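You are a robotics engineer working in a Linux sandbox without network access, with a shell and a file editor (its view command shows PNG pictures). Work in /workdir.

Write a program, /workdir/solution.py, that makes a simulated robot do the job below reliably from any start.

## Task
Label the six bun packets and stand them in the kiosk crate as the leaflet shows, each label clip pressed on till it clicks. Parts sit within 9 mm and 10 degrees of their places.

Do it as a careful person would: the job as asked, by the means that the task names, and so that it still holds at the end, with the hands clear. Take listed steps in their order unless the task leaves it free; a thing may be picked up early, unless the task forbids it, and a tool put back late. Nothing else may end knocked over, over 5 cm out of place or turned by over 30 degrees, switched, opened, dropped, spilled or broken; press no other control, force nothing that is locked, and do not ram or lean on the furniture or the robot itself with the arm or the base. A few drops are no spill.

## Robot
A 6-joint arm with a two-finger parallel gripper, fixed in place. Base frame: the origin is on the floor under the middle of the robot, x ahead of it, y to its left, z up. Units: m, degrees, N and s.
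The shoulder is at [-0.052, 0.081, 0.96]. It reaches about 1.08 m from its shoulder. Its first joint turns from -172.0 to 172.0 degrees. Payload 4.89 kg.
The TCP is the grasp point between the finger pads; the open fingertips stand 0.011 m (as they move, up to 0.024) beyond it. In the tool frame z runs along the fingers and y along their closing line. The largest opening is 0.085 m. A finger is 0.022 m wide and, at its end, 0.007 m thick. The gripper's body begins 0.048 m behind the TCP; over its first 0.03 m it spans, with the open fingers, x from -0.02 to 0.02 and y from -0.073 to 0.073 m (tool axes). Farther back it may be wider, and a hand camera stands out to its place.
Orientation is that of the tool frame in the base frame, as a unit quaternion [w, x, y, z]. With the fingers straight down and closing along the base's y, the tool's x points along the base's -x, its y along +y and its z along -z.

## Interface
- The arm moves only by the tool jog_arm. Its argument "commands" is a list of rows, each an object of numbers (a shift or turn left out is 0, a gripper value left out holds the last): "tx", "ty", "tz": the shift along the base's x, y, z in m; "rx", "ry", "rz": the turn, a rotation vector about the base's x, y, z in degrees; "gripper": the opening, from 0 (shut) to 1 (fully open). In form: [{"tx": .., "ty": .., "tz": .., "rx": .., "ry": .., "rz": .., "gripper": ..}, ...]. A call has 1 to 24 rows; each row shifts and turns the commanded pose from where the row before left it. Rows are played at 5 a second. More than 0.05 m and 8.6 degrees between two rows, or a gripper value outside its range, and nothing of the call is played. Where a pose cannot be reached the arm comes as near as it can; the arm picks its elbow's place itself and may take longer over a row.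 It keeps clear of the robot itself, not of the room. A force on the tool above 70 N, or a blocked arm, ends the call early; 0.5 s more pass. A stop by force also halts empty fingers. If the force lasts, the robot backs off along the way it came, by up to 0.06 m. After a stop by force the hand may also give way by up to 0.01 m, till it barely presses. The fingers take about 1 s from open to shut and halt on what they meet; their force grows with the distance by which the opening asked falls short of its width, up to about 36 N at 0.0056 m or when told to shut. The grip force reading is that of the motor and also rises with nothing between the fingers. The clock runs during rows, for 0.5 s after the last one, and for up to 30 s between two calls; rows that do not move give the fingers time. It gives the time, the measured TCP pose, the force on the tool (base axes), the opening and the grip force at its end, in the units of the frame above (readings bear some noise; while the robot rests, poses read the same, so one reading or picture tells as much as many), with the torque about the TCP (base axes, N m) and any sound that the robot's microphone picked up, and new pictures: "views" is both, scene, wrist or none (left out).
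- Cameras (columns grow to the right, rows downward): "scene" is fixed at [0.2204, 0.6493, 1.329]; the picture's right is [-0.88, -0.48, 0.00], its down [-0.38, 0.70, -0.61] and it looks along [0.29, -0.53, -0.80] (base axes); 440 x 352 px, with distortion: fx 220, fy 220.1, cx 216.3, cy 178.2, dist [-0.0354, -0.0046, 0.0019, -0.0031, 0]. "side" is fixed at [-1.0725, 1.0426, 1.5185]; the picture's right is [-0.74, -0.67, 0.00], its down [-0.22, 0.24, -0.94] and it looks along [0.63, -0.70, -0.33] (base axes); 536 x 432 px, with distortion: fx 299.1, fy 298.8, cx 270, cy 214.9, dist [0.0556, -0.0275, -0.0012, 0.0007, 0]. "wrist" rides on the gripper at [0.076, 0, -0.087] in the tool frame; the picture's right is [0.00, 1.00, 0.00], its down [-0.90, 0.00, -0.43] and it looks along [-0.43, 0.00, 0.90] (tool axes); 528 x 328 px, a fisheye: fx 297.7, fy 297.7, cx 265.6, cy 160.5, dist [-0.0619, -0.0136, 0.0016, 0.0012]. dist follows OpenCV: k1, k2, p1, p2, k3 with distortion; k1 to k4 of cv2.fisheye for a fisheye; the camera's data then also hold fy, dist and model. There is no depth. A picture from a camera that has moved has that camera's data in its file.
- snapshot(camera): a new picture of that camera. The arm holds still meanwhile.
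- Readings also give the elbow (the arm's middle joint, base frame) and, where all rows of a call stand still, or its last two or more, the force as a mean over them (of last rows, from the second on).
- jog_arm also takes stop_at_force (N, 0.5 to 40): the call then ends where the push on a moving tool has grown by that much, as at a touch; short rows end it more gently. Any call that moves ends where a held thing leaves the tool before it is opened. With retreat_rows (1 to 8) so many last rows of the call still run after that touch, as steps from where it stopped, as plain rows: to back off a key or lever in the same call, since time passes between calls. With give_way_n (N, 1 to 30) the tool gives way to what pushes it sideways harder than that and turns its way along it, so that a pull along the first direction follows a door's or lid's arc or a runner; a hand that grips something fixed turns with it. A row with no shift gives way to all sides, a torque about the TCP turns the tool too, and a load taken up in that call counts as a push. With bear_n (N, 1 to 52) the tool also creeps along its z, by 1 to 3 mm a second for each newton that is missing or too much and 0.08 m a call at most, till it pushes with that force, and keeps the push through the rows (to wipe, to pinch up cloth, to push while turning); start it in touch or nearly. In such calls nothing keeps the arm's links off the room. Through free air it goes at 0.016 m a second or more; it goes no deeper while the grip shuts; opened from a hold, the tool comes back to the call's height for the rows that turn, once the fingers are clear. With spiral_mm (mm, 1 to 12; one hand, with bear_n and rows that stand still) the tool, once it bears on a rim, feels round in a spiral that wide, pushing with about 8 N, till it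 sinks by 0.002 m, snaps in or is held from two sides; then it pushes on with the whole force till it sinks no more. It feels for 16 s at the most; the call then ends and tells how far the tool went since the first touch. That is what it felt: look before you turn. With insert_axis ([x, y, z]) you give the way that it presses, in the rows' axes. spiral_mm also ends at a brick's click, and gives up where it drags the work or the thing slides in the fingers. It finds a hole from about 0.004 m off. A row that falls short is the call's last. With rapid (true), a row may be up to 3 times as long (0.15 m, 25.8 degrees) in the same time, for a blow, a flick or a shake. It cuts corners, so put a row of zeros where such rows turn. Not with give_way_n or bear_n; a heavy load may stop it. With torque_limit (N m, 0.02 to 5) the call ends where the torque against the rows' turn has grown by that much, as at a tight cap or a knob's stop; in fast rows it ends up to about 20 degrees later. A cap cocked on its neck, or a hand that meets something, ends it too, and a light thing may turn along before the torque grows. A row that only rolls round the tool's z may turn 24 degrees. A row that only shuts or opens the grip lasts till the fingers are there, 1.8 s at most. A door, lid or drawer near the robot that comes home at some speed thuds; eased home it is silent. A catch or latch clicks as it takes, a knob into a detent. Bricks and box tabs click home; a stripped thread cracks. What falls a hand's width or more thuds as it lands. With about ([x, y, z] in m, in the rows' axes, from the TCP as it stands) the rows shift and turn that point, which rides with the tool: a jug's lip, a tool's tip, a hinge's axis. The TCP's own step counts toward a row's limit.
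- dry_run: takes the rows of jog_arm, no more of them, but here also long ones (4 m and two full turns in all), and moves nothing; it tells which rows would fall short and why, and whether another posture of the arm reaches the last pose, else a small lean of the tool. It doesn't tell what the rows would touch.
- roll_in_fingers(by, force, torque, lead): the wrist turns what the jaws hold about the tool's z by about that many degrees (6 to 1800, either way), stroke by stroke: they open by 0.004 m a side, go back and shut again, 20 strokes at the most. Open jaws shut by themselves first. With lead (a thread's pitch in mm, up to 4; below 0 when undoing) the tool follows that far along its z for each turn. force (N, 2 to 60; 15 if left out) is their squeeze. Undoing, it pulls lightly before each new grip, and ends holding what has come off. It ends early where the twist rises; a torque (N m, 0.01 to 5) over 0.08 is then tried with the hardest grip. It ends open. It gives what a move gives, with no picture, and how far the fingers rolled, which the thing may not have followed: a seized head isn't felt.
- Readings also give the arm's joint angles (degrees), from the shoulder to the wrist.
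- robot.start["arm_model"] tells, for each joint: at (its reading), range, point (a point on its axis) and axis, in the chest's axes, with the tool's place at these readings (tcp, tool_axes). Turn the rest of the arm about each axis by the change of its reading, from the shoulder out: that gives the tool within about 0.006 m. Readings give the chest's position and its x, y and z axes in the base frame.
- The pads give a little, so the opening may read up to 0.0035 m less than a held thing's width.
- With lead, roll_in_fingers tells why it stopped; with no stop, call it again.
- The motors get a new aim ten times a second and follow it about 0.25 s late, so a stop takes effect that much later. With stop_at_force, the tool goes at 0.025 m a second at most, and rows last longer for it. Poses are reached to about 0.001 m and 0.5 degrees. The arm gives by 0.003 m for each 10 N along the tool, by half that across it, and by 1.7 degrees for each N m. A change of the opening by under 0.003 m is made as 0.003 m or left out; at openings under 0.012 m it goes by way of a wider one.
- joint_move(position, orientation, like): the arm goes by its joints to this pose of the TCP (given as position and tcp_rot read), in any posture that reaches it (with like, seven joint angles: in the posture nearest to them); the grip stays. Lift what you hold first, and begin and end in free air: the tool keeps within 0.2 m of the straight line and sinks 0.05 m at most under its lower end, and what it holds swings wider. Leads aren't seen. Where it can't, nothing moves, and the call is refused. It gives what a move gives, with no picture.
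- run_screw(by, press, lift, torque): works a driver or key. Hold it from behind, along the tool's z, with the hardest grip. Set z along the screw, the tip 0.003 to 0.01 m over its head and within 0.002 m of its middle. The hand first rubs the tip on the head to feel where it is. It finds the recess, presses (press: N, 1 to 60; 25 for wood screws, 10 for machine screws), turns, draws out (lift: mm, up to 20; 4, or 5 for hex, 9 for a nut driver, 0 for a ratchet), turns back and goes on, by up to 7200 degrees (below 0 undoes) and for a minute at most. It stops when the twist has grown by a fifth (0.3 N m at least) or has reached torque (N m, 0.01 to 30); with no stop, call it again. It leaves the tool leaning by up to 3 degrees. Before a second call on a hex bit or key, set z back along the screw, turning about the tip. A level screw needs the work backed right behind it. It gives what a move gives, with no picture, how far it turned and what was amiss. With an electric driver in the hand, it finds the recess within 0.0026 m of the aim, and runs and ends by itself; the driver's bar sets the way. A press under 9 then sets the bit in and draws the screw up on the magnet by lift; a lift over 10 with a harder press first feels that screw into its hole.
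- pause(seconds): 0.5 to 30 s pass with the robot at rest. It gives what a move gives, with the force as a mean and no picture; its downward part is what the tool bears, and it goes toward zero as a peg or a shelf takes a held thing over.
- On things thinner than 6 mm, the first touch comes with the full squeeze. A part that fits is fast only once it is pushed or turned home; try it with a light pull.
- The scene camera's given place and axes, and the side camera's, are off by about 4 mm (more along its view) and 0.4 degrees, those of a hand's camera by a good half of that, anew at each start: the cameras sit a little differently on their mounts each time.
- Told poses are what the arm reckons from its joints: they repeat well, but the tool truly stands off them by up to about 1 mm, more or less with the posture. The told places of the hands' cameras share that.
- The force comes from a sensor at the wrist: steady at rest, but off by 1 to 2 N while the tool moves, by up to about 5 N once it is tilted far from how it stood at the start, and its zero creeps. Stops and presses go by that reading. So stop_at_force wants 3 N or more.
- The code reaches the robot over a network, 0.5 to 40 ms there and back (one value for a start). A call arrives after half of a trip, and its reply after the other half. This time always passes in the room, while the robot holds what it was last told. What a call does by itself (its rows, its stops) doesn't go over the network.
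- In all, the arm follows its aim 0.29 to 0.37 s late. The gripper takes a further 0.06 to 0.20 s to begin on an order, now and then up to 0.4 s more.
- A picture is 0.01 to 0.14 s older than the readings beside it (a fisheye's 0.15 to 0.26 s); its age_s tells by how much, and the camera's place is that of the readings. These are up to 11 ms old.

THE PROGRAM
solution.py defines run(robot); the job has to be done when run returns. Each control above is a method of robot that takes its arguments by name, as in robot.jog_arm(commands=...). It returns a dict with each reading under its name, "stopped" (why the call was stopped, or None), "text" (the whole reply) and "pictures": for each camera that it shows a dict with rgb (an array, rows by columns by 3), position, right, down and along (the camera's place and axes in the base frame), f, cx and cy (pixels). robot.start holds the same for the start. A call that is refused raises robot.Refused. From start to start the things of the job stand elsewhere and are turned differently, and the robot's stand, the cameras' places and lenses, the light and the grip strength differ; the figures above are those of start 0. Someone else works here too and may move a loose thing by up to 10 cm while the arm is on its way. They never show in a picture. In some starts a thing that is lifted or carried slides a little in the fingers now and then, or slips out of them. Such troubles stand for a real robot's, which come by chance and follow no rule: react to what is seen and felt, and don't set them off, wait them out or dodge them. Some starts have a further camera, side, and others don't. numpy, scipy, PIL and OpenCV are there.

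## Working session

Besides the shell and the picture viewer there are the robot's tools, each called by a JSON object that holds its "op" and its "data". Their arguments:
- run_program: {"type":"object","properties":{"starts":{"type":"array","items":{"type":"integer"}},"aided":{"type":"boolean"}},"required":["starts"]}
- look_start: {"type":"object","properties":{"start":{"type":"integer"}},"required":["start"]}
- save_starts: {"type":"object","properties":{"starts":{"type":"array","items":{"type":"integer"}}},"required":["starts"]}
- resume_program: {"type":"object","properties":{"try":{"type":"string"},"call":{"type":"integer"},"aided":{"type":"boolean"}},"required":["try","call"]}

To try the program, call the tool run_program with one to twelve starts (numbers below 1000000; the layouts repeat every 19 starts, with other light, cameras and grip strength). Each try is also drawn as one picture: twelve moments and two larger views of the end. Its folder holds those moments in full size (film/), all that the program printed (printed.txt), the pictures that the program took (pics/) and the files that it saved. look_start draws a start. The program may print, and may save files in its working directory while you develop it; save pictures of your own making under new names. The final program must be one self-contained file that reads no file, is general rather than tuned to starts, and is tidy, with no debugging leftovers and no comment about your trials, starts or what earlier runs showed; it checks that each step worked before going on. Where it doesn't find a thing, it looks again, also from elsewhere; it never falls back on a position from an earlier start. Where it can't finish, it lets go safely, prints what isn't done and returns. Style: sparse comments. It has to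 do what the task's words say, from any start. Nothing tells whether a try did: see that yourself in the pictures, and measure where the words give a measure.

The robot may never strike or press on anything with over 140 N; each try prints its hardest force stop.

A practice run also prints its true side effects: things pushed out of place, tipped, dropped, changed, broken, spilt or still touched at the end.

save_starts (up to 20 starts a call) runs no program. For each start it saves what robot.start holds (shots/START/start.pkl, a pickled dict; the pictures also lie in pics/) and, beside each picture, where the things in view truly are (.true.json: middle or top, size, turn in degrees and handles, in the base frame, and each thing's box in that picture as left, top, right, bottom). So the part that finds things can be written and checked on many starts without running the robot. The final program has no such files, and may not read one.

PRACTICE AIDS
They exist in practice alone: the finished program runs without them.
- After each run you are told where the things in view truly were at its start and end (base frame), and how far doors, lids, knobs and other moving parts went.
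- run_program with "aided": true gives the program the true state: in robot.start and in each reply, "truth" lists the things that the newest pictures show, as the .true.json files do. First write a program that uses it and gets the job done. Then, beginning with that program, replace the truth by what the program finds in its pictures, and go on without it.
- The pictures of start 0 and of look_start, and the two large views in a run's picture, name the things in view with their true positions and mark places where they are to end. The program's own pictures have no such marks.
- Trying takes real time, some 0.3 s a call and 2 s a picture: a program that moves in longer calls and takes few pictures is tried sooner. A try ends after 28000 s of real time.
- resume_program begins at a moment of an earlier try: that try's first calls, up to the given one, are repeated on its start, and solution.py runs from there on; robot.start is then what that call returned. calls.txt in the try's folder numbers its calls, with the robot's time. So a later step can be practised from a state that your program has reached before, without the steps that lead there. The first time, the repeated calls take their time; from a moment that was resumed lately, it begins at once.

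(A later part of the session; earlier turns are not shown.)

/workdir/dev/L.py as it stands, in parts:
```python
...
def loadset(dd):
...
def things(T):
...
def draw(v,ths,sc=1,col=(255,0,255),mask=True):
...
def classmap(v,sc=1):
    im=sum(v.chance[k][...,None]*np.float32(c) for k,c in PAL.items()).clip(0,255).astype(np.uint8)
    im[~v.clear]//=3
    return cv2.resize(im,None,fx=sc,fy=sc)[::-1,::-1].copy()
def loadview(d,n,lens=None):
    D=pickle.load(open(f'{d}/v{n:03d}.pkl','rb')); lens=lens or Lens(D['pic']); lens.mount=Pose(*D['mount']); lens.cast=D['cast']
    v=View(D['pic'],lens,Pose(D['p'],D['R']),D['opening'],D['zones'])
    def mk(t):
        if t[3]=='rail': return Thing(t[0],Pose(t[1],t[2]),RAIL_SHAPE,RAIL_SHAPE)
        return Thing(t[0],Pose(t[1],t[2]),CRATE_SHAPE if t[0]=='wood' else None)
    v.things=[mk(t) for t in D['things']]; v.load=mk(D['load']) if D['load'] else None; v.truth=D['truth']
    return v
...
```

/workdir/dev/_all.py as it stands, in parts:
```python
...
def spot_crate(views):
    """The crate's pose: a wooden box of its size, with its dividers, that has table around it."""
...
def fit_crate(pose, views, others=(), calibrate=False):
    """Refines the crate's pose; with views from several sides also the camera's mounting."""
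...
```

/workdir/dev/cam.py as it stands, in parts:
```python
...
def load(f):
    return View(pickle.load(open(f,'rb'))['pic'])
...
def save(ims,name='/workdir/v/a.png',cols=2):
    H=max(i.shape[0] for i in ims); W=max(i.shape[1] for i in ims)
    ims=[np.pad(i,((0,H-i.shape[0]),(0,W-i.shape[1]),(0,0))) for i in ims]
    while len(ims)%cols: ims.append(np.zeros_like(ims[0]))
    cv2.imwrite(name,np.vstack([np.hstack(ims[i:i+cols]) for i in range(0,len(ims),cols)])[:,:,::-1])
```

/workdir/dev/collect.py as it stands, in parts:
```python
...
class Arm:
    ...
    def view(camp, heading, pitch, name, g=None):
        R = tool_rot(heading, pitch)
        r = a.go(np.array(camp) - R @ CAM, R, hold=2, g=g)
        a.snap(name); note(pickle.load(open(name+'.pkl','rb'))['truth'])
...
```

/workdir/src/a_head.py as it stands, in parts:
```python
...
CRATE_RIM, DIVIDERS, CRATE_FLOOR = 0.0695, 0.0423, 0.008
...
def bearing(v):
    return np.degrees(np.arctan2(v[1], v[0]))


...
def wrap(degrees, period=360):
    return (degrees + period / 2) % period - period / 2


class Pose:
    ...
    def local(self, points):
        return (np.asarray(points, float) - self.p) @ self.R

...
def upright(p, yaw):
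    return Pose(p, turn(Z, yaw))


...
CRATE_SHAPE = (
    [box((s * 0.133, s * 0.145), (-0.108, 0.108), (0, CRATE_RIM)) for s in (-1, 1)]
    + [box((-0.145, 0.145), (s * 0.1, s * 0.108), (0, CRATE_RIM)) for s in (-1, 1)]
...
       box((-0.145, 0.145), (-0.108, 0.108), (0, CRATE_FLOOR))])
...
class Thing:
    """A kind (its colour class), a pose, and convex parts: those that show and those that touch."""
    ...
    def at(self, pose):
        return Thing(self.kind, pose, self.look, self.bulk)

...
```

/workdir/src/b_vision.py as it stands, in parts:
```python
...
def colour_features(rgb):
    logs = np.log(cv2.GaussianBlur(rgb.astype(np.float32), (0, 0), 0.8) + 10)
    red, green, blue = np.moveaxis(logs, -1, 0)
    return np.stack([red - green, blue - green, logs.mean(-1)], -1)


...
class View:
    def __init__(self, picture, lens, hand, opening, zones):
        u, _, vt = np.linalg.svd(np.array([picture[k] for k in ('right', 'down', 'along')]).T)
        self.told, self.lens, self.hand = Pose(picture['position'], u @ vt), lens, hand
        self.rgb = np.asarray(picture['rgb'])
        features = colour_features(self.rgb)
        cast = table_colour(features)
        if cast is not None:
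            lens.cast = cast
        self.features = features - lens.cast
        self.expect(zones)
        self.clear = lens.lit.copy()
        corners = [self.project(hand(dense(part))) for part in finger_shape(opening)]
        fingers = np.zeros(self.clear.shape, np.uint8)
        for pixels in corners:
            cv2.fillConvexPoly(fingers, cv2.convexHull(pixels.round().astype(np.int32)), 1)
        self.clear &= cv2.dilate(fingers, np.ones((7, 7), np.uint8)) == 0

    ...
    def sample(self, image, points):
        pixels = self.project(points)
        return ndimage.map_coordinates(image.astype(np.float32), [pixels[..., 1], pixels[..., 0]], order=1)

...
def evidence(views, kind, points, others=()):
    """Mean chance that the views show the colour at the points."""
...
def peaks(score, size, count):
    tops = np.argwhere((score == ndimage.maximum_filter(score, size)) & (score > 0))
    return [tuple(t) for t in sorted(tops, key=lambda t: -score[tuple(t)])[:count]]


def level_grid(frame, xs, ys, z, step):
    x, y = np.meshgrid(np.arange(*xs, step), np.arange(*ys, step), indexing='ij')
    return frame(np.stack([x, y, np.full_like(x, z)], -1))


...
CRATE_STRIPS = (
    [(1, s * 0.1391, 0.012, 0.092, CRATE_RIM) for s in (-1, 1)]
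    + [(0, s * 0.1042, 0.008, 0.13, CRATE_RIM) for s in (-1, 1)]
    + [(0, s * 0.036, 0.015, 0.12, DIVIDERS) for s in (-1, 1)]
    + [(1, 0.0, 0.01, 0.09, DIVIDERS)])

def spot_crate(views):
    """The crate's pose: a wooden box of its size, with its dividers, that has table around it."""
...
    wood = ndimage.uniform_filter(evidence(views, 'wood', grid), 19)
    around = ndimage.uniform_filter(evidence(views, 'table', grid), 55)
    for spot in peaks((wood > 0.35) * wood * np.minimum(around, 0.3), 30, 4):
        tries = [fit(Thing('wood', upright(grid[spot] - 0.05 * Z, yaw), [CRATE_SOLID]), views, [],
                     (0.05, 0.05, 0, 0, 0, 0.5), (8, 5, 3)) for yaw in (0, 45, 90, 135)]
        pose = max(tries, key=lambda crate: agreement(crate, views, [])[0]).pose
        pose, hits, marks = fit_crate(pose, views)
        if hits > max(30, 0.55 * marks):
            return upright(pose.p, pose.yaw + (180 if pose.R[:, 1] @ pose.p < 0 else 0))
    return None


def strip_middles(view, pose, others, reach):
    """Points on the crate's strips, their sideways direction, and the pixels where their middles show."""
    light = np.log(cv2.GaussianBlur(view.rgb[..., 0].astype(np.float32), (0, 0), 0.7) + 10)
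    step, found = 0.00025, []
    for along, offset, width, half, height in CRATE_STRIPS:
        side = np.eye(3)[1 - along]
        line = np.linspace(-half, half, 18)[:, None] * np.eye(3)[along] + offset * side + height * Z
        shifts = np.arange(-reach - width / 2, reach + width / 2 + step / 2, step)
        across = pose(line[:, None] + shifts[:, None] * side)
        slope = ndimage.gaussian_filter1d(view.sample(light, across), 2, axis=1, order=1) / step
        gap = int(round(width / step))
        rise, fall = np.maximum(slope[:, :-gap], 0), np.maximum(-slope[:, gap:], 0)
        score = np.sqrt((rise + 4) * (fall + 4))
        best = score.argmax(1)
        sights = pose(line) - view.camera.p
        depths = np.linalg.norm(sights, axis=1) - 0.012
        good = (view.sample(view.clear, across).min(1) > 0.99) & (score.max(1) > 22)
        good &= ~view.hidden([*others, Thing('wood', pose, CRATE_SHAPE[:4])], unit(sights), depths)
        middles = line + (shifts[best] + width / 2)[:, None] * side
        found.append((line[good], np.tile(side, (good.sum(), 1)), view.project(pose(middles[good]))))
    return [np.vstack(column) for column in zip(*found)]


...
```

```bash
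cd /workdir; for s in 0 7 17; do echo == $s; grep -v '   view\| check .* view\|held view\|\] lower\|\] push' runs/011_start$s/log.txt | cut -c1-175 | sed 's/ (0.00[0-9]*, 0.0[0-9]*)//' | head -$([ $s = 7 ] && echo 200 || echo 34); done
```

```text
== 0
[0] locate_crate
[8] survey
[31]   -> survey 6 packets 6 clips crate [0.8667 0.318  0.7399] -45.0 mount [-0.0025 -0.0019  0.0021]
[31] set_aside golden@[0.826 0.505 0.74 ]
[31] take golden@[0.826 0.505 0.74 ] tilt 20 off -0.009 skew 8 cost 14
[46]   -> check moved [-2.6 -1.7  0. ] 0.2 true-est [-0.5  1.9  0.1] yaw 0.7 tilt 0/0.0
[54]   -> take width 0.002 F [-1.04  0.11 -0.66]
[54]   !! set_aside no clear way
[54] end
== 7
[0] locate_crate
[8] survey
[32]   -> survey 6 packets 6 clips crate [0.8346 0.29   0.7401] -45.0 mount [0.0008 0.0034 0.0039]
[32] set_aside sugared@[1.02  0.167 0.74 ]
[32] take sugared@[1.02  0.167 0.74 ] tilt 55 off 0.020 skew -4 cost 18
[47]   -> check moved [-0.7  0.   0. ] -1.4 true-est [-0.4 -0.7 -0.1] yaw 0.3 tilt 0/0.0
[53]   -> take width 0.002 F [-0.29  2.16  1.25]
[62]   -> held dev [-5.5 -0.  -0. ] top [-5.5 -0.  -0. ] rot [-0.  0. -0.] | nominal: true-est [-0.2  0.3  1.1] yaw 0.2 tilt 0/0.3 | F [1.01 1.88 0.28]
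[68]   -> lower 0.0455 F [0.6 1.8 0.7]
[71]   -> set_aside True
[71] set_aside cocoa@[1.116 0.247 0.74 ]
[71] take cocoa@[1.116 0.247 0.74 ] tilt 55 off -0.050 skew 44 cost 67
[84]   -> check moved [-0.9 -3.5  0. ] -1.1 true-est [ 0.6  3.2 -0.1] yaw 1.1 tilt 0/0.0
[92]   -> take width 0.0024 F [ 1.13 -0.17  0.15]
[100]   -> held dev [10.  0. -0.] top [10.  0. -0.] rot [0. 0. 0.] | nominal: true-est [ 8.7 -0.9  0.3] yaw -0.2 tilt 0/0.3 | F [ 0.3   1.   -0.28]
[107]   -> lower 0.0447 F [0.8 0.6 1.3]
[110]   -> set_aside True
[110] fill (0.069, 0.072) cocoa
[110] take cocoa@[0.586 0.504 0.74 ] tilt 20 off -0.009 skew 0 cost 14
[116]   -> check moved [-0.1 -0.4  0. ] 0.2 true-est [-0.4  0.2 -0.1] yaw 1.1 tilt 0/0.0
[124]   -> take width 0.002 F [ 0.2  -0.14  0.77]
[131]   -> held dev [ 0.  0. -0.] top [ 0.  0. -0.] rot [-0. -0.  0.] | nominal: true-est [-0.9 -0.1 -0.4] yaw -0.2 tilt 1/0.4 | F [-0.02 -0.55 -0.73]
[140]   -> lower 0.0744 F [ 0.5 -0.9  0.5]
[144] fill (-0.069, 0.072) cocoa
[144] take cocoa@[0.623 0.672 0.74 ] tilt 0 off 0.000 skew 0 cost 2
[150]   -> check moved [ 9.1 -1.2  0. ] -1.4 true-est [ 0.  -0.1 -0.1] yaw 1.2 tilt 0/0.0
[156]   -> take width 0.002 F [0.57 0.41 0.35]
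[163]   -> held dev [ 0.3  0.  -0. ] top [ 0.3 -0.  -0. ] rot [0. 0. 0.] | nominal: true-est [ 0.9 -0.6 -0. ] yaw -0.2 tilt 1/0.3 | F [ 0.36 -0.02 -1.03]
[172]   -> lower 0.0755 F [-0.2 -0.4  0.2]
[175] label (0.069, 0.072) blue
[182]   -> check moved [-0.3  1.2  0. ] -4.5 true-est [-0.7 -1.9 -0.1] yaw 4.4 tilt 0/0.0
[182] take blue@[0.671 0.212 0.792] tilt 20 off -0.009 skew 0 cost 10
[191]   -> check moved [-0.2  0.1  0. ] 0.0 true-est [-0.7 -0.3 -0.1] yaw -0.2 tilt 0/0.0
[198]   -> take width 0.0084 F [ 0.27 -0.45 -0.26]
[203]   -> held dev [ 0.7 -0.  -0. ] top  rot [-0. -0. -0.] | nominal: true-est [ 0.1  0.3 -0.5] yaw 0.0 tilt 0/0.2 | F [ 0.65 -0.32 -0.32]
[207]   -> lower 0.0410 F [ 0.8 -0.8 -0.1]
[211]    reply ['heard: snap'] [0.9281 0.2989 0.9161] [ 1.05 -0.62  9.1 ]
[212]   -> push True z 0.9161 F [ 1.2 -0.1  0.8]
[215] label (-0.069, 0.072) blue
[222]   -> check moved [0.7 0.9 0. ] -4.6 true-est [-0.3 -1.7 -0.1] yaw 4.8 tilt 0/0.0
[222] take blue@[0.845 0.061 0.792] tilt 5 off 0.002 skew 0 cost 2
[231]   -> check moved [-1.3 -0.5  0. ] -0.7 true-est [-1.5 -0.7 -0.1] yaw -0.0 tilt 0/0.0
[238]   -> take width 0.0084 F [ 0.16  0.5  -0.27]
[244]   -> held dev [-0.7  0.  -0. ] top  rot [-0.  0.  0.] | nominal: true-est [-1.4 -0.4 -0.9] yaw -0.2 tilt 1/0.1 | F [-0.16  0.29 -0.23]
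[249]   -> lower 0.0400 F [0.5 0.4 0.4]
[255]    reply ['heard: snap'] [0.8401 0.387  0.9156] [-0.02  0.31 10.3 ]
[256]   -> push True z 0.9158 F [ 0.2 -0.3  0.9]
[259] fill (0.069, 0.0) sugared
[259] take sugared@[0.656 0.405 0.74 ] tilt 0 off 0.000 skew 0 cost 2
[266]   -> check moved [-0.1  0.4  0. ] 0.6 true-est [-0.9  0.6 -0.1] yaw -0.0 tilt 0/0.0
[274]   -> take width 0.002 F [ 0.25  0.25 -0.1 ]
[283]   -> held dev [ 1.4  0.  -0. ] top [ 1.4 -0.   0. ] rot [0. 0. 0.] | nominal: true-est [-0.1 -0.2 -0.6] yaw 0.3 tilt 1/0.2 | F [-0.09 -0.01 -0.92]
[292]   -> lower 0.0743 F [ 0.   0.  -0.3]
[295] fill (-0.069, 0.0) sugared
[295] take sugared@[0.453 0.418 0.74 ] tilt 0 off 0.000 skew 0 cost 2
[302]   -> check moved [1.7 0.4 0. ] -1.0 true-est [-0.6  0.1 -0.1] yaw 0.6 tilt 0/0.0
[310]   -> take width 0.002 F [-0.11 -0.22 -0.04]
[318]   -> held dev [-2.1  0.  -0. ] top [-2.1  0.   0. ] rot [0. 0. 0.] | nominal: true-est [-1.6 -0.7 -0.7] yaw 0.0 tilt 0/0.2 | F [ 0.43  0.53 -0.81]
[325]   -> lower 0.0740 F [0.3 0.5 0.2]
[328] label (0.069, 0.0) green
[335]   -> check moved [-0.5  3.1  0. ] -3.0 true-est [ 0.3 -3.1 -0.1] yaw 2.8 tilt 0/0.0
[335] take green@[0.555 0.312 0.792] tilt 0 off 0.000 skew 0 cost 0
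[343]   -> check moved [0.7 0.3 0. ] 1.5 true-est [ 0.6  0.2 -0.1] yaw -0.2 tilt 0/0.0
[349]   -> take width 0.0084 F [0.3  0.31 0.4 ]
[354]   -> held dev [-0.9  0.  -0. ] top  rot [-0. -0.  0.] | nominal: true-est [ 0.3  0.5 -0.6] yaw -0.4 tilt 0/0.1 | F [0.33 0.73 0.04]
[360]   -> lower 0.0404 F [ 0.1  0.2 -0.1]
[364]    reply ['heard: snap'] [0.8834 0.242  0.9143] [-0.03  0.7   8.63]
[365]   -> push True z 0.9143 F [0.1 0.1 0.3]
[368] label (-0.069, 0.0) green
[375]   -> check moved [-2.5  2.2  0. ] -1.1 true-est [ 0.8 -2.8 -0.1] yaw 1.2 tilt 0/0.0
[375] take green@[0.729 0.162 0.792] tilt 0 off 0.000 skew 0 cost 3
[383]   -> check moved [0.  0.2 0. ] -0.3 true-est [-0.8 -0.4 -0.1] yaw -0.1 tilt 0/0.0
[391]   -> take width 0.0084 F [ 0.44  0.41 -0.24]
[396]   -> held dev [ 1.5  0.  -0. ] top  rot [0. 0. 0.] | nominal: true-est [-0.6  0.1 -1. ] yaw 0.0 tilt 2/0.2 | F [0.35 0.79 0.09]
[400]   -> lower 0.0408 F [0.3 0.4 0. ]
[404]    reply ['heard: snap'] [0.7849 0.3404 0.9148] [-1.14  0.46 10.25]
[405]   -> push True z 0.915 F [-0.5  0.3  1. ]
[409] fill (0.069, -0.072) golden
[409] take golden@[0.945 0.022 0.74 ] tilt 0 off 0.000 skew 0 cost 2
[415]   -> check moved [-0.2 -0.9  0. ] -1.2 true-est [ 0.4 -0.5 -0.1] yaw 0.7 tilt 0/0.0
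[422]   -> take width 0.002 F [ 0.38  0.06 -0.33]
[428]   -> held dev [ 0.3 -0.   0. ] top [ 0.3 -0.   0. ] rot [0. 0. 0.] | nominal: true-est [ 0.4 -0.4 -0. ] yaw 0.2 tilt 0/0.3 | F [ 0.27  0.28 -0.83]
[437]   -> lower 0.0750 F [0.7 0.3 0.6]
[440] fill (-0.069, -0.072) golden
[440] take golden@[0.735 0.558 0.74 ] tilt 0 off 0.000 skew 0 cost 2
[449]   -> check moved [0.7 0.2 0. ] -1.3 true-est [ 1.1 -0.3 -0.1] yaw 1.3 tilt 0/0.0
[457]   -> take width 0.002 F [0.22 0.53 0.29]
[466]   -> held dev [0.3 0.  0. ] top [0.3 0.  0. ] rot [0. 0. 0.] | nominal: true-est [ 0.1 -0.2 -0.1] yaw -0.3 tilt 0/0.1 | F [-0.05  0.49 -0.53]
[475]   -> lower 0.0751 F [0.3 0.5 0. ]
[478] label (0.069, -0.072) red
[485]   -> check moved [0.3 1.7 0. ] -0.8 true-est [-0.2 -1.1 -0.1] yaw 0.9 tilt 0/0.0
[485] take red@[0.613 0.261 0.792] tilt 0 off 0.000 skew 0 cost 0
[494]   -> check moved [-1.1  1.2  0. ] 0.4 true-est [ 0.6 -0.4 -0.1] yaw 0.0 tilt 0/0.0
[499]   -> take width 0.0084 F [-0.37  0.45 -0.01]
[504]   -> held dev [ 1. -0. -0.] top  rot [-0.  0.  0.] | nominal: true-est [ 0.7 -0.3  0.2] yaw 0.0 tilt 0/0.1 | F [0.77 0.93 0.29]
[508]   -> lower 0.0404 F [0.5 0.4 0.4]
[512]    reply ['heard: snap'] [0.8334 0.1901 0.9139] [-0.73  0.31  9.82]
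[513]   -> push True z 0.914 F [1.  1.3 3.2]
[516] label (-0.069, -0.072) red
[523]   -> check moved [-0.3  0.4  0. ] -1.9 true-est [ 0.9 -0.5 -0.1] yaw 2.0 tilt 0/0.0
[523] take red@[0.786 0.112 0.792] tilt 0 off 0.000 skew 0 cost 10
[531]   -> check moved [-0.9  0.3  0. ] -0.4 true-est [-0.4 -0.8 -0.1] yaw -0.0 tilt 0/0.0
[539]   -> take width 0.0084 F [0.01 0.34 0.44]
[544]   -> held dev [ 0. -0. -0.] top  rot [0. 0. 0.] | nominal: true-est [-0.8 -0.3  0.2] yaw 0.0 tilt 3/0.3 | F [0.21 0.63 0.61]
[550]   -> lower 0.0404 F [0.6 0.7 0. ]
[556]    reply ['heard: snap'] [0.7352 0.2869 0.9144] [-0.62  0.77 11.77]
[557]   -> push True z 0.9146 F [-0.3  0.5  1.6]
[565] end
== 17
[0] locate_crate
[8] survey
[33]   -> survey 6 packets 6 clips crate [0.8689 0.2538 0.7401] -45.0 mount [-0.0008 -0.0023  0.0002]
[33] set_aside sugared@[1.006 0.349 0.74 ]
[33] take sugared@[1.006 0.349 0.74 ] tilt 55 off 0.035 skew 32 cost 51
[50]   -> check moved [-0.6 -2.   0. ] -1.3 true-est [ 1.  -0.4 -0.1] yaw 2.2 tilt 0/0.0
[59]   -> take width 0.0021 F [-0.89  2.06  0.29]
[74]   -> held dev [-4.1 -0.   0. ] top [-4.1 -0.  -0. ] rot [-0. -0.  0.] | nominal: true-est [-3.1  0.3  1.3] yaw 0.4 tilt 0/0.2 | F [-0.25 -0.1  -0.17]
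[79]   -> lower 0.0463 F [0.9 0.6 1.2]
[82]   -> set_aside True
[82] set_aside cocoa@[1.096 0.101 0.74 ]
[82] take cocoa@[1.096 0.101 0.74 ] tilt 45 off 0.018 skew -0 cost 11
[97]   -> check moved [ 0.3 -1.   0. ] -1.2 true-est [ 1.1  1.4 -0.1] yaw 0.8 tilt 0/0.0
[104]   -> take width 0.0021 F [-0.84  1.38  0.63]
[119]   -> held dev [1.2 0.  0. ] top [1.2 0.  0. ] rot [-0.  0. -0.] | nominal: true-est [-0.6  0.5 -0.3] yaw -0.1 tilt 0/0.3 | F [-0.24  1.48 -0.66]
[124]   -> lower 0.0450 F [0.5 0.9 0.3]
[127]   -> set_aside True
[127] fill (0.069, 0.072) cocoa
[127] take cocoa@[0.585 0.521 0.74 ] tilt 30 off -0.012 skew 0 cost 17
[139]   -> check moved [-0.1  0.4  0. ] 0.4 true-est [ 1.3 -0.3 -0.1] yaw 0.7 tilt 0/0.0
[145]   -> take width 0.0021 F [-1.    1.57  0.11]
[152]   -> held dev [ 2. -0.  0.] top [ 2. -0.  0.] rot [ 0. -0.  0.] | nominal: true-est [ 0.9 -0.4 -0.8] yaw 0.0 tilt 0/0.2 | F [-0.87  2.13 -0.44]
[160]   -> lower 0.0743 F [-0.3  1.   0.4]
[163] fill (-0.069, 0.072) cocoa
[163] take cocoa@[0.644 0.368 0.74 ] tilt 5 off -0.002 skew -0 cost 6
[170]   -> check moved [2.6 0.9 0. ] -0.3 true-est [-1.8 -0.8 -0.1] yaw 0.2 tilt 0/0.0
[176]   -> take width 0.0021 F [ 0.38  0.17 -0.71]
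[183]   -> held dev [0.9 0.  0. ] top [ 0.9  0.  -0. ] rot [-0.  0. -0.] | nominal: true-est [ 1.4 -0.   0.5] yaw -0.2 tilt 0/0.2 | F [-0.24  0.73 -0.22]
[192]   -> lower 0.0751 F [-0.5  0.2  0.5]
[195] label (0.069, 0.072) blue
[202]   -> check moved [ 1.3 -0.2  0. ] -0.7 true-est [ 0.2 -0.1 -0.1] yaw 0.8 tilt 0/0.0
[202] take blue@[0.686 0.139 0.792] tilt 25 off -0.011 skew 0 cost 14
[209]   -> check moved [-0.9  1.1  0. ] 0.1 true-est [ 1.1  0.8 -0.1] yaw -0.5 tilt 0/0.0
[217]   -> take width 0.0085 F [-0.45  1.71  0.17]
```

View /workdir/runs/011_start7/film.png

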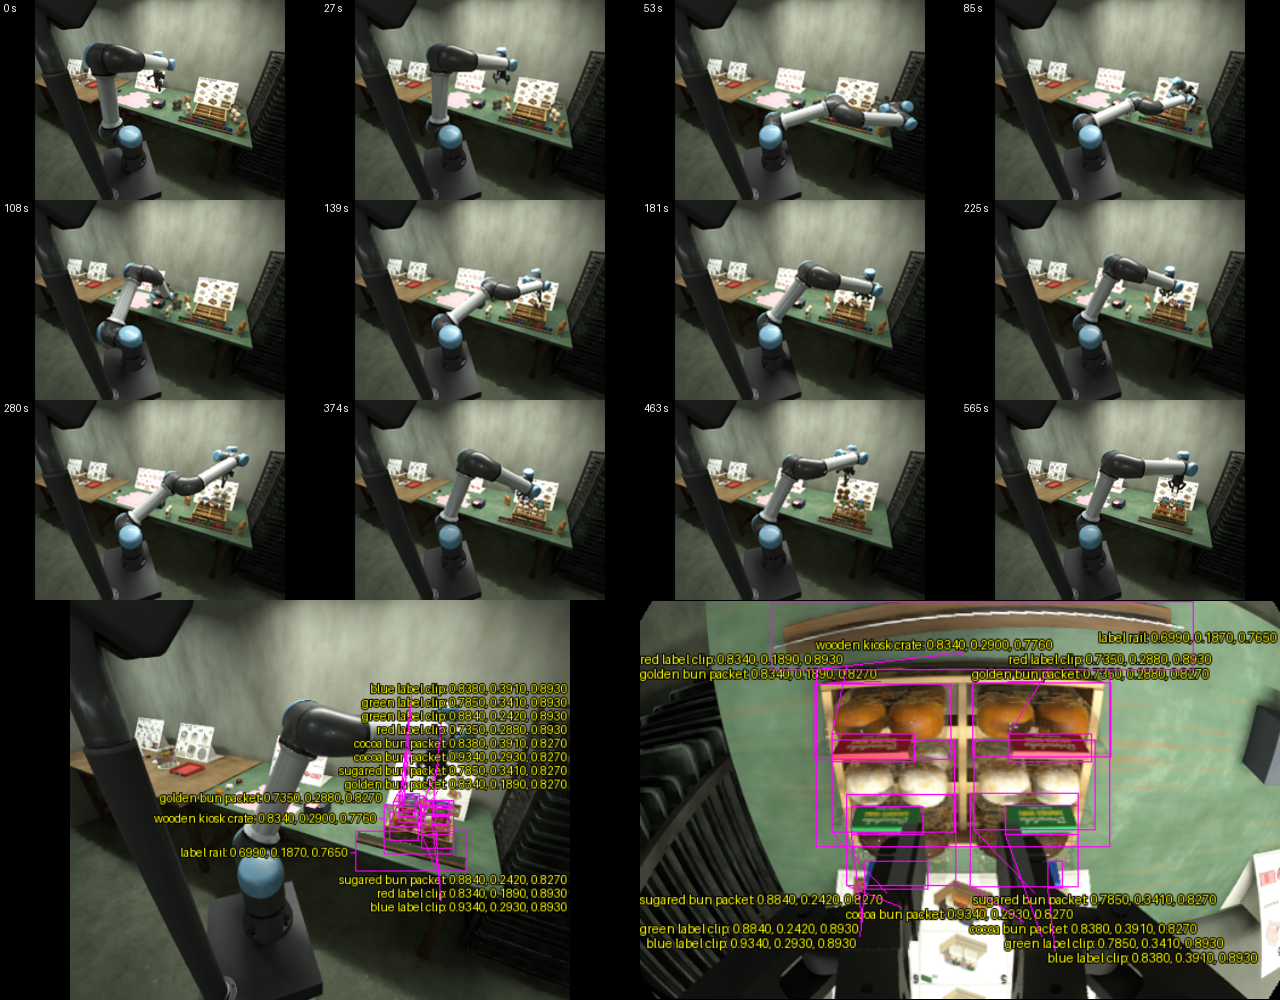

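```bash
cd /workdir && ls -l --time-style=full-iso runs/011_start*/{v001.pkl,log.txt,film.png} | awk '{print $7,$9}'; du -sh runs/011_start7; df -h . | tail -1; cd dev; cat > t22.py <<'EOF'
from L import *
d='/workdir/runs/011_start0'
vs=[loadview(d,1)]; vs.append(loadview(d,2,vs[0].lens))
p=spot_crate(vs); print(p.p,p.yaw,fit_crate(p,vs)[1:])
q=fit_crate(upright((0.834,0.29,0.74),-45),vs); print(q[0].p,q[1:])
ims=[]
for v in vs: ims+=[draw(v,[Thing('wood',p,CRATE_SHAPE)],1.2,mask=False),classmap(v,1.2)]
save(ims)
EOF
python3 t22.py
```

```text
00:00:00.000000000 runs/011_start0/film.png
11:45:47.876633028 runs/011_start0/log.txt
11:44:53.762278027 runs/011_start0/v001.pkl
00:00:00.000000000 runs/011_start17/film.png
11:54:46.459618523 runs/011_start17/log.txt
11:44:53.611465052 runs/011_start17/v001.pkl
00:00:00.000000000 runs/011_start7/film.png
11:54:14.800524708 runs/011_start7/log.txt
11:44:54.035659504 runs/011_start7/v001.pkl
38M	runs/011_start7
/dev/vda        252G  1.8G   80G   3% /
[0.8698 0.3212 0.74  ] -45.40587529892557 (123, 123)
[0.839  0.2906 0.74  ] (230, 230)
```

View /workdir/v/a.png

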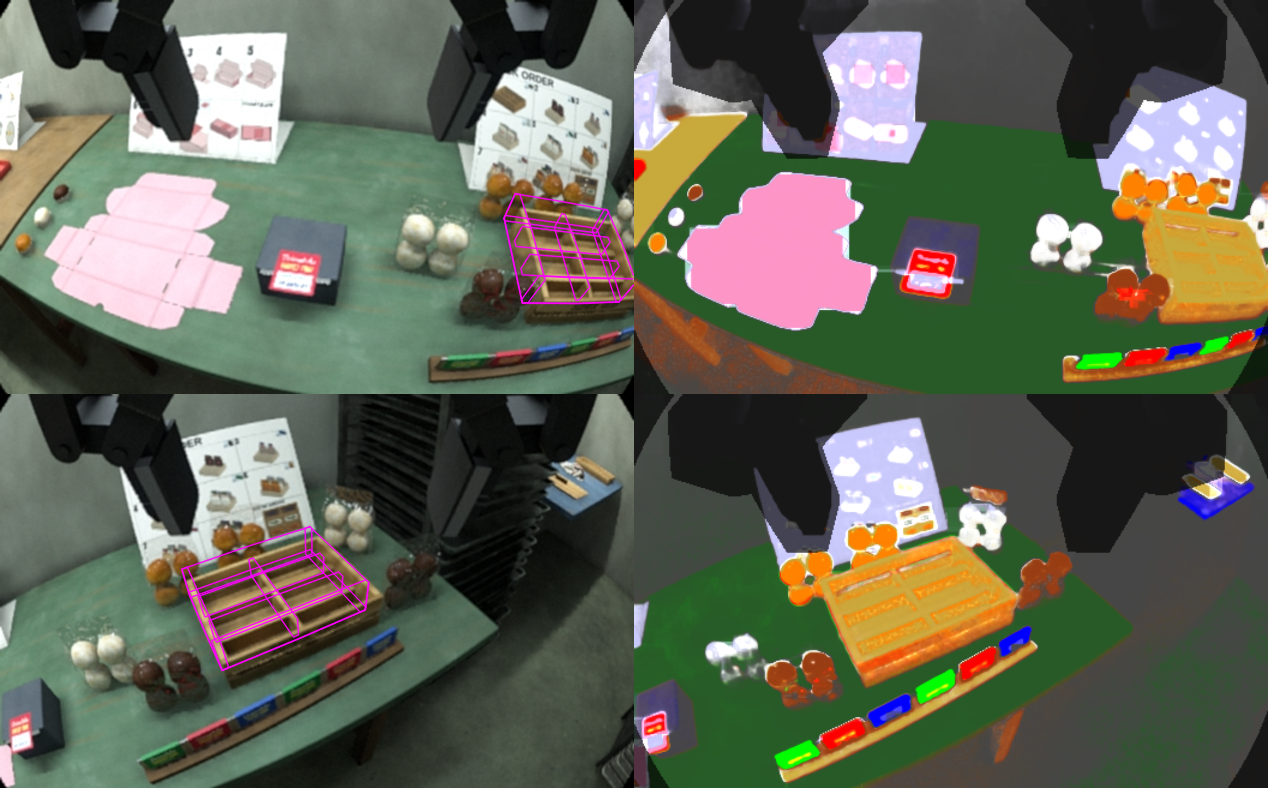

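```bash
cd /workdir && python3 - <<'EOF'
s=open('src/b_vision.py').read()
old=s[s.index('def spot_crate'):s.index('def strip_middles')]
new='''def match_crate(views, centre, yaws):
    """The pose within 12 cm of the centre at which the crate's strips lie on bright lines, and its score."""
    step, best = 0.0025, (0, None)
    for yaw in yaws:
        frame = upright((*centre[:2], TABLE_TOP), yaw)
        grids = {z: level_grid(frame, (-0.28, 0.28), (-0.25, 0.25), z, step) for z in (CRATE_RIM, DIVIDERS)}
        flats = {z: np.array([view.sample(np.where(view.clear, view.light, np.nan), grid) for view in views])
                 for z, grid in grids.items()}
        score = 0
        for along, offset, width, half, height in CRATE_STRIPS:
            flat, beside = flats[height], int(round((width / 2 + 0.003) / step))
            ridge = np.minimum(*[flat - np.roll(flat, s * beside, 2 - along) for s in (-1, 1)])
            ridge = np.nansum(np.clip(ridge, -0.05, 0.2), 0) / (np.isfinite(ridge).sum(0) + 0.5)
            line = ndimage.uniform_filter1d(ridge, int(2 * half / step), along)
            score = score + np.roll(line, -int(round(offset / step)), 1 - along)
        score[np.linalg.norm((grids[DIVIDERS] - frame.p)[..., :2], axis=-1) > 0.125] = 0
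        if score.max() > best[0]:
            best = score.max(), upright(grids[DIVIDERS].reshape(-1, 3)[score.argmax()] - DIVIDERS * Z, yaw)
    return best


def spot_crate(views):
    """The crate's rough pose: wood of its size with table around it, and with its rim and dividers."""
    grid = level_grid(Pose(), (-0.8, 1.3), (-1.2, 1.3), TABLE_TOP + 0.05, 0.01)
    wood = ndimage.uniform_filter(evidence(views, 'wood', grid), 19)
    around = ndimage.uniform_filter(evidence(views, 'table', grid), 55)
    for spot in peaks((wood > 0.25) * wood * np.minimum(around, 0.3), 30, 4):
        score, pose = match_crate(views, grid[spot], bearing(grid[spot]) - np.arange(2, 180, 3))
        print('spot', grid[spot], score)
        if score > 0.4:
            return fit_crate(pose, views)[0]
    return None


'''
s=s.replace(old,new)
s=s.replace("""    light = np.log(cv2.GaussianBlur(view.rgb[..., 0].astype(np.float32), (0, 0), 0.7) + 10)
""","").replace("view.sample(light, across)","view.sample(view.light, across)")
s=s.replace("""        features = colour_features(self.rgb)
""","""        self.light = np.log(cv2.GaussianBlur(self.rgb[..., 0].astype(np.float32), (0, 0), 0.7) + 10)
        features = colour_features(self.rgb)
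""")
open('src/b_vision.py','w').write(s)
EOF
cd dev; cat > t23.py <<'EOF'
from L import *
def e(cr,p): return np.round(cr.local(p.p)*1000,1),round(wrap(p.yaw-cr.yaw),1)
for i in range(10):
    T,V,lens=loadset(f'/workdir/runs/009_start{i}'); th=things(T); cr=[t for t in th if t.kind=='wood'][0].pose
    t0=time.time(); p=spot_crate([V['f0'],V['f1']]); t1=time.time()
    sc,q=match_crate([V[n] for n in ('c0','c1','c2','s0','s1','r0')],cr.p+0.05,cr.yaw+np.arange(-20,21,3))
    print(i,p and e(cr,p),round(t1-t0,1),round(sc,2),e(cr,q),round(time.time()-t1,1))
d='/workdir/runs/011_start0'
vs=[loadview(d,1)]; vs.append(loadview(d,2,vs[0].lens)); print(spot_crate(vs).p)
d='/workdir/runs/011_start7'; n=len(glob.glob(d+'/v*.pkl'))
for k in (n,n-3,n-10,n-11):
    v=loadview(d,k); cr=v.things[0].pose; sc,q=match_crate([v],cr.p,cr.yaw+np.arange(-20,21,3)); print(k,sc,e(cr,q),(lambda r:(e(cr,r[0]),r[1:]))(fit_crate(cr,[v],v.things[1:]+([v.load.at(v.hand@v.load.pose)] if v.load else []))))
EOF
python3 t23.py
```

```text
spot [-0.04  1.29  0.79] 0
spot [0.79 0.32 0.79] 0.9158757747571747
0 (array([3.3, 3.7, 0. ]), np.float64(-0.1)) 2.1 0.99 (array([1.2, 3.2, 0. ]), np.float64(1.0)) 0.6
spot [-0.05  1.29  0.79] 0
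spot [0.79 0.25 0.79] 0.6748703586540181
1 (array([-2.9, -2.7, -0. ]), np.float64(0.1)) 2.2 0.93 (array([-1.2, -1.8,  0. ]), np.float64(1.0)) 0.6
spot [-0.03  1.29  0.79] 0
spot [0.78 0.31 0.79] 0.6542697388260016
2 (array([ 3.2, -0.5,  0. ]), np.float64(0.2)) 2.2 1.02 (array([1.2, 0.7, 0. ]), np.float64(1.0)) 0.6
spot [0.   1.29 0.79] 0
spot [0.8  0.21 0.79] 0.6371217313154383
3 (array([ 1.8, -5. , -0. ]), np.float64(-0.3)) 2.2 0.86 (array([ 1.3, -1.8,  0. ]), np.float64(1.0)) 0.6
spot [-0.02  1.29  0.79] 0
spot [0.77 0.31 0.79] 0.669618831609603
4 (array([-3.2, -4.5, -0. ]), np.float64(-0.0)) 2.2 0.81 (array([-1.2, -4.3,  0. ]), np.float64(1.0)) 0.6
spot [0.44 0.64 0.79] 0.7123178984461941
5 (array([ 0.9, -1.4, -0. ]), np.float64(-0.2)) 1.2 0.81 (array([ 0.6, -3.3,  0. ]), np.float64(-2.0)) 0.6
spot [-0.09  1.29  0.79] 0
spot [0.74 0.31 0.79] 0.7368576928011835
6 (array([ 0.9, -2.3, -0. ]), np.float64(0.1)) 2.1 0.98 (array([ 1.3, -1.8,  0. ]), np.float64(1.0)) 0.6
spot [-0.03  1.29  0.79] 0
spot [0.77 0.32 0.79] 0.7184624852436841
7 (array([-1.2, -5.5,  0. ]), np.float64(0.0)) 2.2 0.83 (array([ 1.3, -1.8,  0. ]), np.float64(1.0)) 0.7
spot [0.81 0.18 0.79] 0.5413412463177342
8 (array([-3. , -3.8,  0. ]), np.float64(0.1)) 1.2 0.93 (array([-1.2, -1.8,  0. ]), np.float64(1.0)) 0.7
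spot [0.   1.29 0.79] 0
spot [0.78 0.26 0.79] 0.6089710215855176
9 (array([ 1.3, -4. , -0. ]), np.float64(-0.1)) 2.3 0.97 (array([ 1.3, -1.8,  0. ]), np.float64(1.0)) 0.7
spot [-0.04  1.29  0.79] 0
spot [0.79 0.32 0.79] 0.8916497871825634
[0.839  0.2906 0.74  ]
43 0.5100908061805846 (array([ 0. ,  0. , -0.1]), np.float64(1.0)) ((array([-0. ,  0.5,  0. ]), np.float64(0.1)), (62, 63))
40 0.3514860018207863 (array([-0. ,  2.5, -0.1]), np.float64(1.0)) ((array([0.1, 1.2, 0. ]), np.float64(0.1)), (52, 55))
33 0.2691959636268363 (array([-5. , -0.1, -0.1]), np.float64(1.0)) ((array([-0.6,  0.3,  0. ]), np.float64(-0.0)), (41, 48))
32 0.4362695528857208 (array([-0. ,  2.5, -0.1]), np.float64(1.0)) ((array([ 0.3,  0.7, -0. ]), np.float64(-0.0)), (57, 57))
```

```bash
cd /workdir && ls . src dev runs && wc -l src/*.py dev/z_debug.py && cat src/a_head.py
```

```text
.:
dev
pics
runs
shots
solution.py
src
start0
v

dev:
F.pkl
L.py
_all.py
base.py
cam.py
collect.py
kin.py
label.py
labels.pkl
lay.py
mk.py
mont.py
sv.py
t1.py
t10.py
t11.py
t12.py
t13.py
t14.py
t15.py
t16.py
t17.py
t18.py
t19.py
t2.py
t20.py
t21.py
t22.py
t23.py
t3.py
t4.py
t5.py
t6.py
t7.py
t8.py
t9.py
xy.pkl
z_debug.py

runs:
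002_start5
003_start5
004_start14
005_start14
006_start14
007_start14
008_start14
009_start0
009_start1
009_start2
009_start3
009_start4
009_start5
009_start6
009_start7
009_start8
009_start9
010_start14
011_start0
011_start17
011_start7

src:
a_head.py
b_vision.py
bb_find.py
c_reach.py
d_arm.py
e_plan.py
f_job.py
  176 src/a_head.py
  360 src/b_vision.py
   82 src/bb_find.py
  172 src/c_reach.py
   57 src/d_arm.py
  107 src/e_plan.py
  233 src/f_job.py
   62 dev/z_debug.py
 1249 total
"""Stands six bun packets in the kiosk crate and presses a label clip onto each.

Frames: a packet's origin is the middle of its foot, a clip's the middle of its top, the
crate's the middle of its underside. x runs along the thing, z up; the crate's y points back.
"""
import itertools

import cv2
import numpy as np
from scipy import ndimage
from scipy.optimize import least_squares
from scipy.spatial.transform import Rotation

X, Y, Z = np.eye(3)

# The leaflet's steps in their order: buns, clip colour, the row's y in the crate.
ORDER = (('cocoa', 'blue', 0.072), ('sugared', 'green', 0.0), ('golden', 'red', -0.072))
COLUMNS = (0.069, -0.069)
BUN_KINDS = tuple(step[0] for step in ORDER)
CLIP_KINDS = tuple(step[1] for step in ORDER)

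TABLE_TOP = 0.74
CRATE_RIM, DIVIDERS, CRATE_FLOOR = 0.0695, 0.0423, 0.008
PACKET_TOP = 0.158
CLIP_ON_RAIL, CLIP_HOME = 0.052, 0.16
FIN_WIDTHS, CLIP_WIDTHS = (0.0009, 0.005), (0.004, 0.012)
FULL_OPENING = 0.085
LENS = np.array([0.076, 0.0, -0.087])


class Trouble(Exception):
    """A step did not work out."""


# ---------------------------------------------------------------- geometry

def unit(v):
    v = np.asarray(v, float)
    return v / (np.linalg.norm(v, axis=-1, keepdims=True) + 1e-12)


def turn(axis, degrees):
    return Rotation.from_rotvec(np.radians(degrees) * unit(axis)).as_matrix()


def bearing(v):
    return np.degrees(np.arctan2(v[1], v[0]))


def direction(degrees):
    return turn(Z, degrees)[:, 0]


def wrap(degrees, period=360):
    return (degrees + period / 2) % period - period / 2


class Pose:
    def __init__(self, p=(0, 0, 0), R=np.eye(3)):
        self.p, self.R = np.array(p, float), np.array(R, float)

    def __matmul__(self, other):
        return Pose(self(other.p), self.R @ other.R)

    def __call__(self, points):
        return np.asarray(points, float) @ self.R.T + self.p

    def local(self, points):
        return (np.asarray(points, float) - self.p) @ self.R

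    def inv(self):
        return Pose(-self.p @ self.R, self.R.T)

    def shifted(self, offset):
        return Pose(self.p + offset, self.R)

    def nudged(self, step):
        """Shifted by step[:3] and turned by the rotation vector step[3:], in its own axes."""
        return self @ Pose(step[:3], Rotation.from_rotvec(step[3:]).as_matrix())

    def turn_to(self, other):
        return Rotation.from_matrix(other.R @ self.R.T).as_rotvec()

    def toward(self, other, share):
        rest = Rotation.from_rotvec(share * self.turn_to(other)).as_matrix()
        return Pose(self.p + share * (other.p - self.p), rest @ self.R)

    @property
    def yaw(self):
        return bearing(self.R[:, 0])

    @property
    def tilt(self):
        return np.degrees(np.arccos(np.clip(self.R[2, 2], -1, 1)))


def upright(p, yaw):
    return Pose(p, turn(Z, yaw))


HALF_TURN = upright((0, 0, 0), 180)


def hand_axes(heading, pitch=0.0, roll=0.0):
    """Fingers down, camera looking toward the heading; pitch swings the fingertips that way."""
    return turn(Z, heading) @ turn(Y, -pitch) @ turn(X, roll) @ np.diag([-1.0, 1.0, -1.0])


def box(xs, ys, zs):
    return np.array(list(itertools.product(xs, ys, zs)), float)


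def bun(centre):
    k = np.arange(160) + 0.5
    height = 1 - 2 * k / len(k)
    ring, angle = np.sqrt(1 - height ** 2), k * np.pi * (3 - np.sqrt(5))
    ball = np.stack([ring * np.cos(angle), ring * np.sin(angle), height], 1)
    return centre + np.sign(ball) * np.abs(ball) ** BUN_ROUNDNESS * BUN_RADII


def clip_leg(side):
    return np.array([(x, side * y, z) for x in (-0.031, 0.031)
                     for y, z in ((0.0, 0.0), (0.0027, 0.0), (0.0038, -0.03), (0.005, -0.03))])


BUN_RADII, BUN_ROUNDNESS = np.array([0.0253, 0.0187, 0.0243]), 0.85
BUN_CENTRES = box((-0.028, 0.028), (0,), (0.031, 0.085))
PACKET_LOOK = [bun(c) for c in BUN_CENTRES]
LOWER_BUNS, UPPER_BUNS = PACKET_LOOK[0::2], PACKET_LOOK[1::2]
PACKET_BULK = [box((-0.057, 0.057), (-0.021, 0.021), (0, 0.112)),
               box((-0.054, 0.054), (-0.011, 0.011), (0.112, 0.125)),
               box((-0.052, 0.052), (-0.002, 0.002), (0.125, PACKET_TOP))]
CLIP_SHAPE = [clip_leg(-1), clip_leg(1)]
CRATE_SHAPE = (
    [box((s * 0.133, s * 0.145), (-0.108, 0.108), (0, CRATE_RIM)) for s in (-1, 1)]
    + [box((-0.145, 0.145), (s * 0.1, s * 0.108), (0, CRATE_RIM)) for s in (-1, 1)]
    + [box((-0.133, 0.133), (s * 0.0285, s * 0.0435), (0, DIVIDERS)) for s in (-1, 1)]
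    + [box((-0.005, 0.005), (-0.1, 0.1), (0, DIVIDERS)),
       box((-0.145, 0.145), (-0.108, 0.108), (0, CRATE_FLOOR))])
CRATE_SOLID = box((-0.145, 0.145), (-0.108, 0.108), (0, CRATE_RIM))
LEAFLET_FACE = np.vstack([box((-0.21, 0.21), (0,), (0,)), box((-0.21, 0.21), (0.187,), (0.266,))])
RAIL_SHAPE = [box((-0.235, 0.235), (-0.02, 0.02), (0, 0.012))]


class Thing:
    """A kind (its colour class), a pose, and convex parts: those that show and those that touch."""

    def __init__(self, kind, pose, look=None, bulk=None):
        self.kind, self.pose = kind, pose
        self.look = look or (PACKET_LOOK if kind in BUN_KINDS else CLIP_SHAPE)
        self.bulk = bulk or (PACKET_BULK if kind in BUN_KINDS else self.look)

    def at(self, pose):
        return Thing(self.kind, pose, self.look, self.bulk)

    @property
    def middle(self):
        return self.pose(np.vstack(self.look).mean(0))


def fingertip(opening):
    return np.sqrt(0.0571 ** 2 - (opening / 2 - 0.0049) ** 2) - 0.032


def finger_shape(opening):
    half, tip = opening / 2, fingertip(opening)
    parts = []
    for s in (-1, 1):
        parts.append(box((-0.011, 0.011), (s * half, s * (half + 0.013)), (tip - 0.04, tip)))
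        parts.append(np.vstack([
            box((-0.014, 0.014), (s * (half + 0.002), s * (half + 0.018)), (tip - 0.036,)),
            box((-0.018, 0.018), (s * (half + 0.002), s * (half + 0.03)), (tip - 0.052,)),
            box((-0.018, 0.018), (s * 0.008, s * 0.062), (-0.06,))]))
    return parts
```

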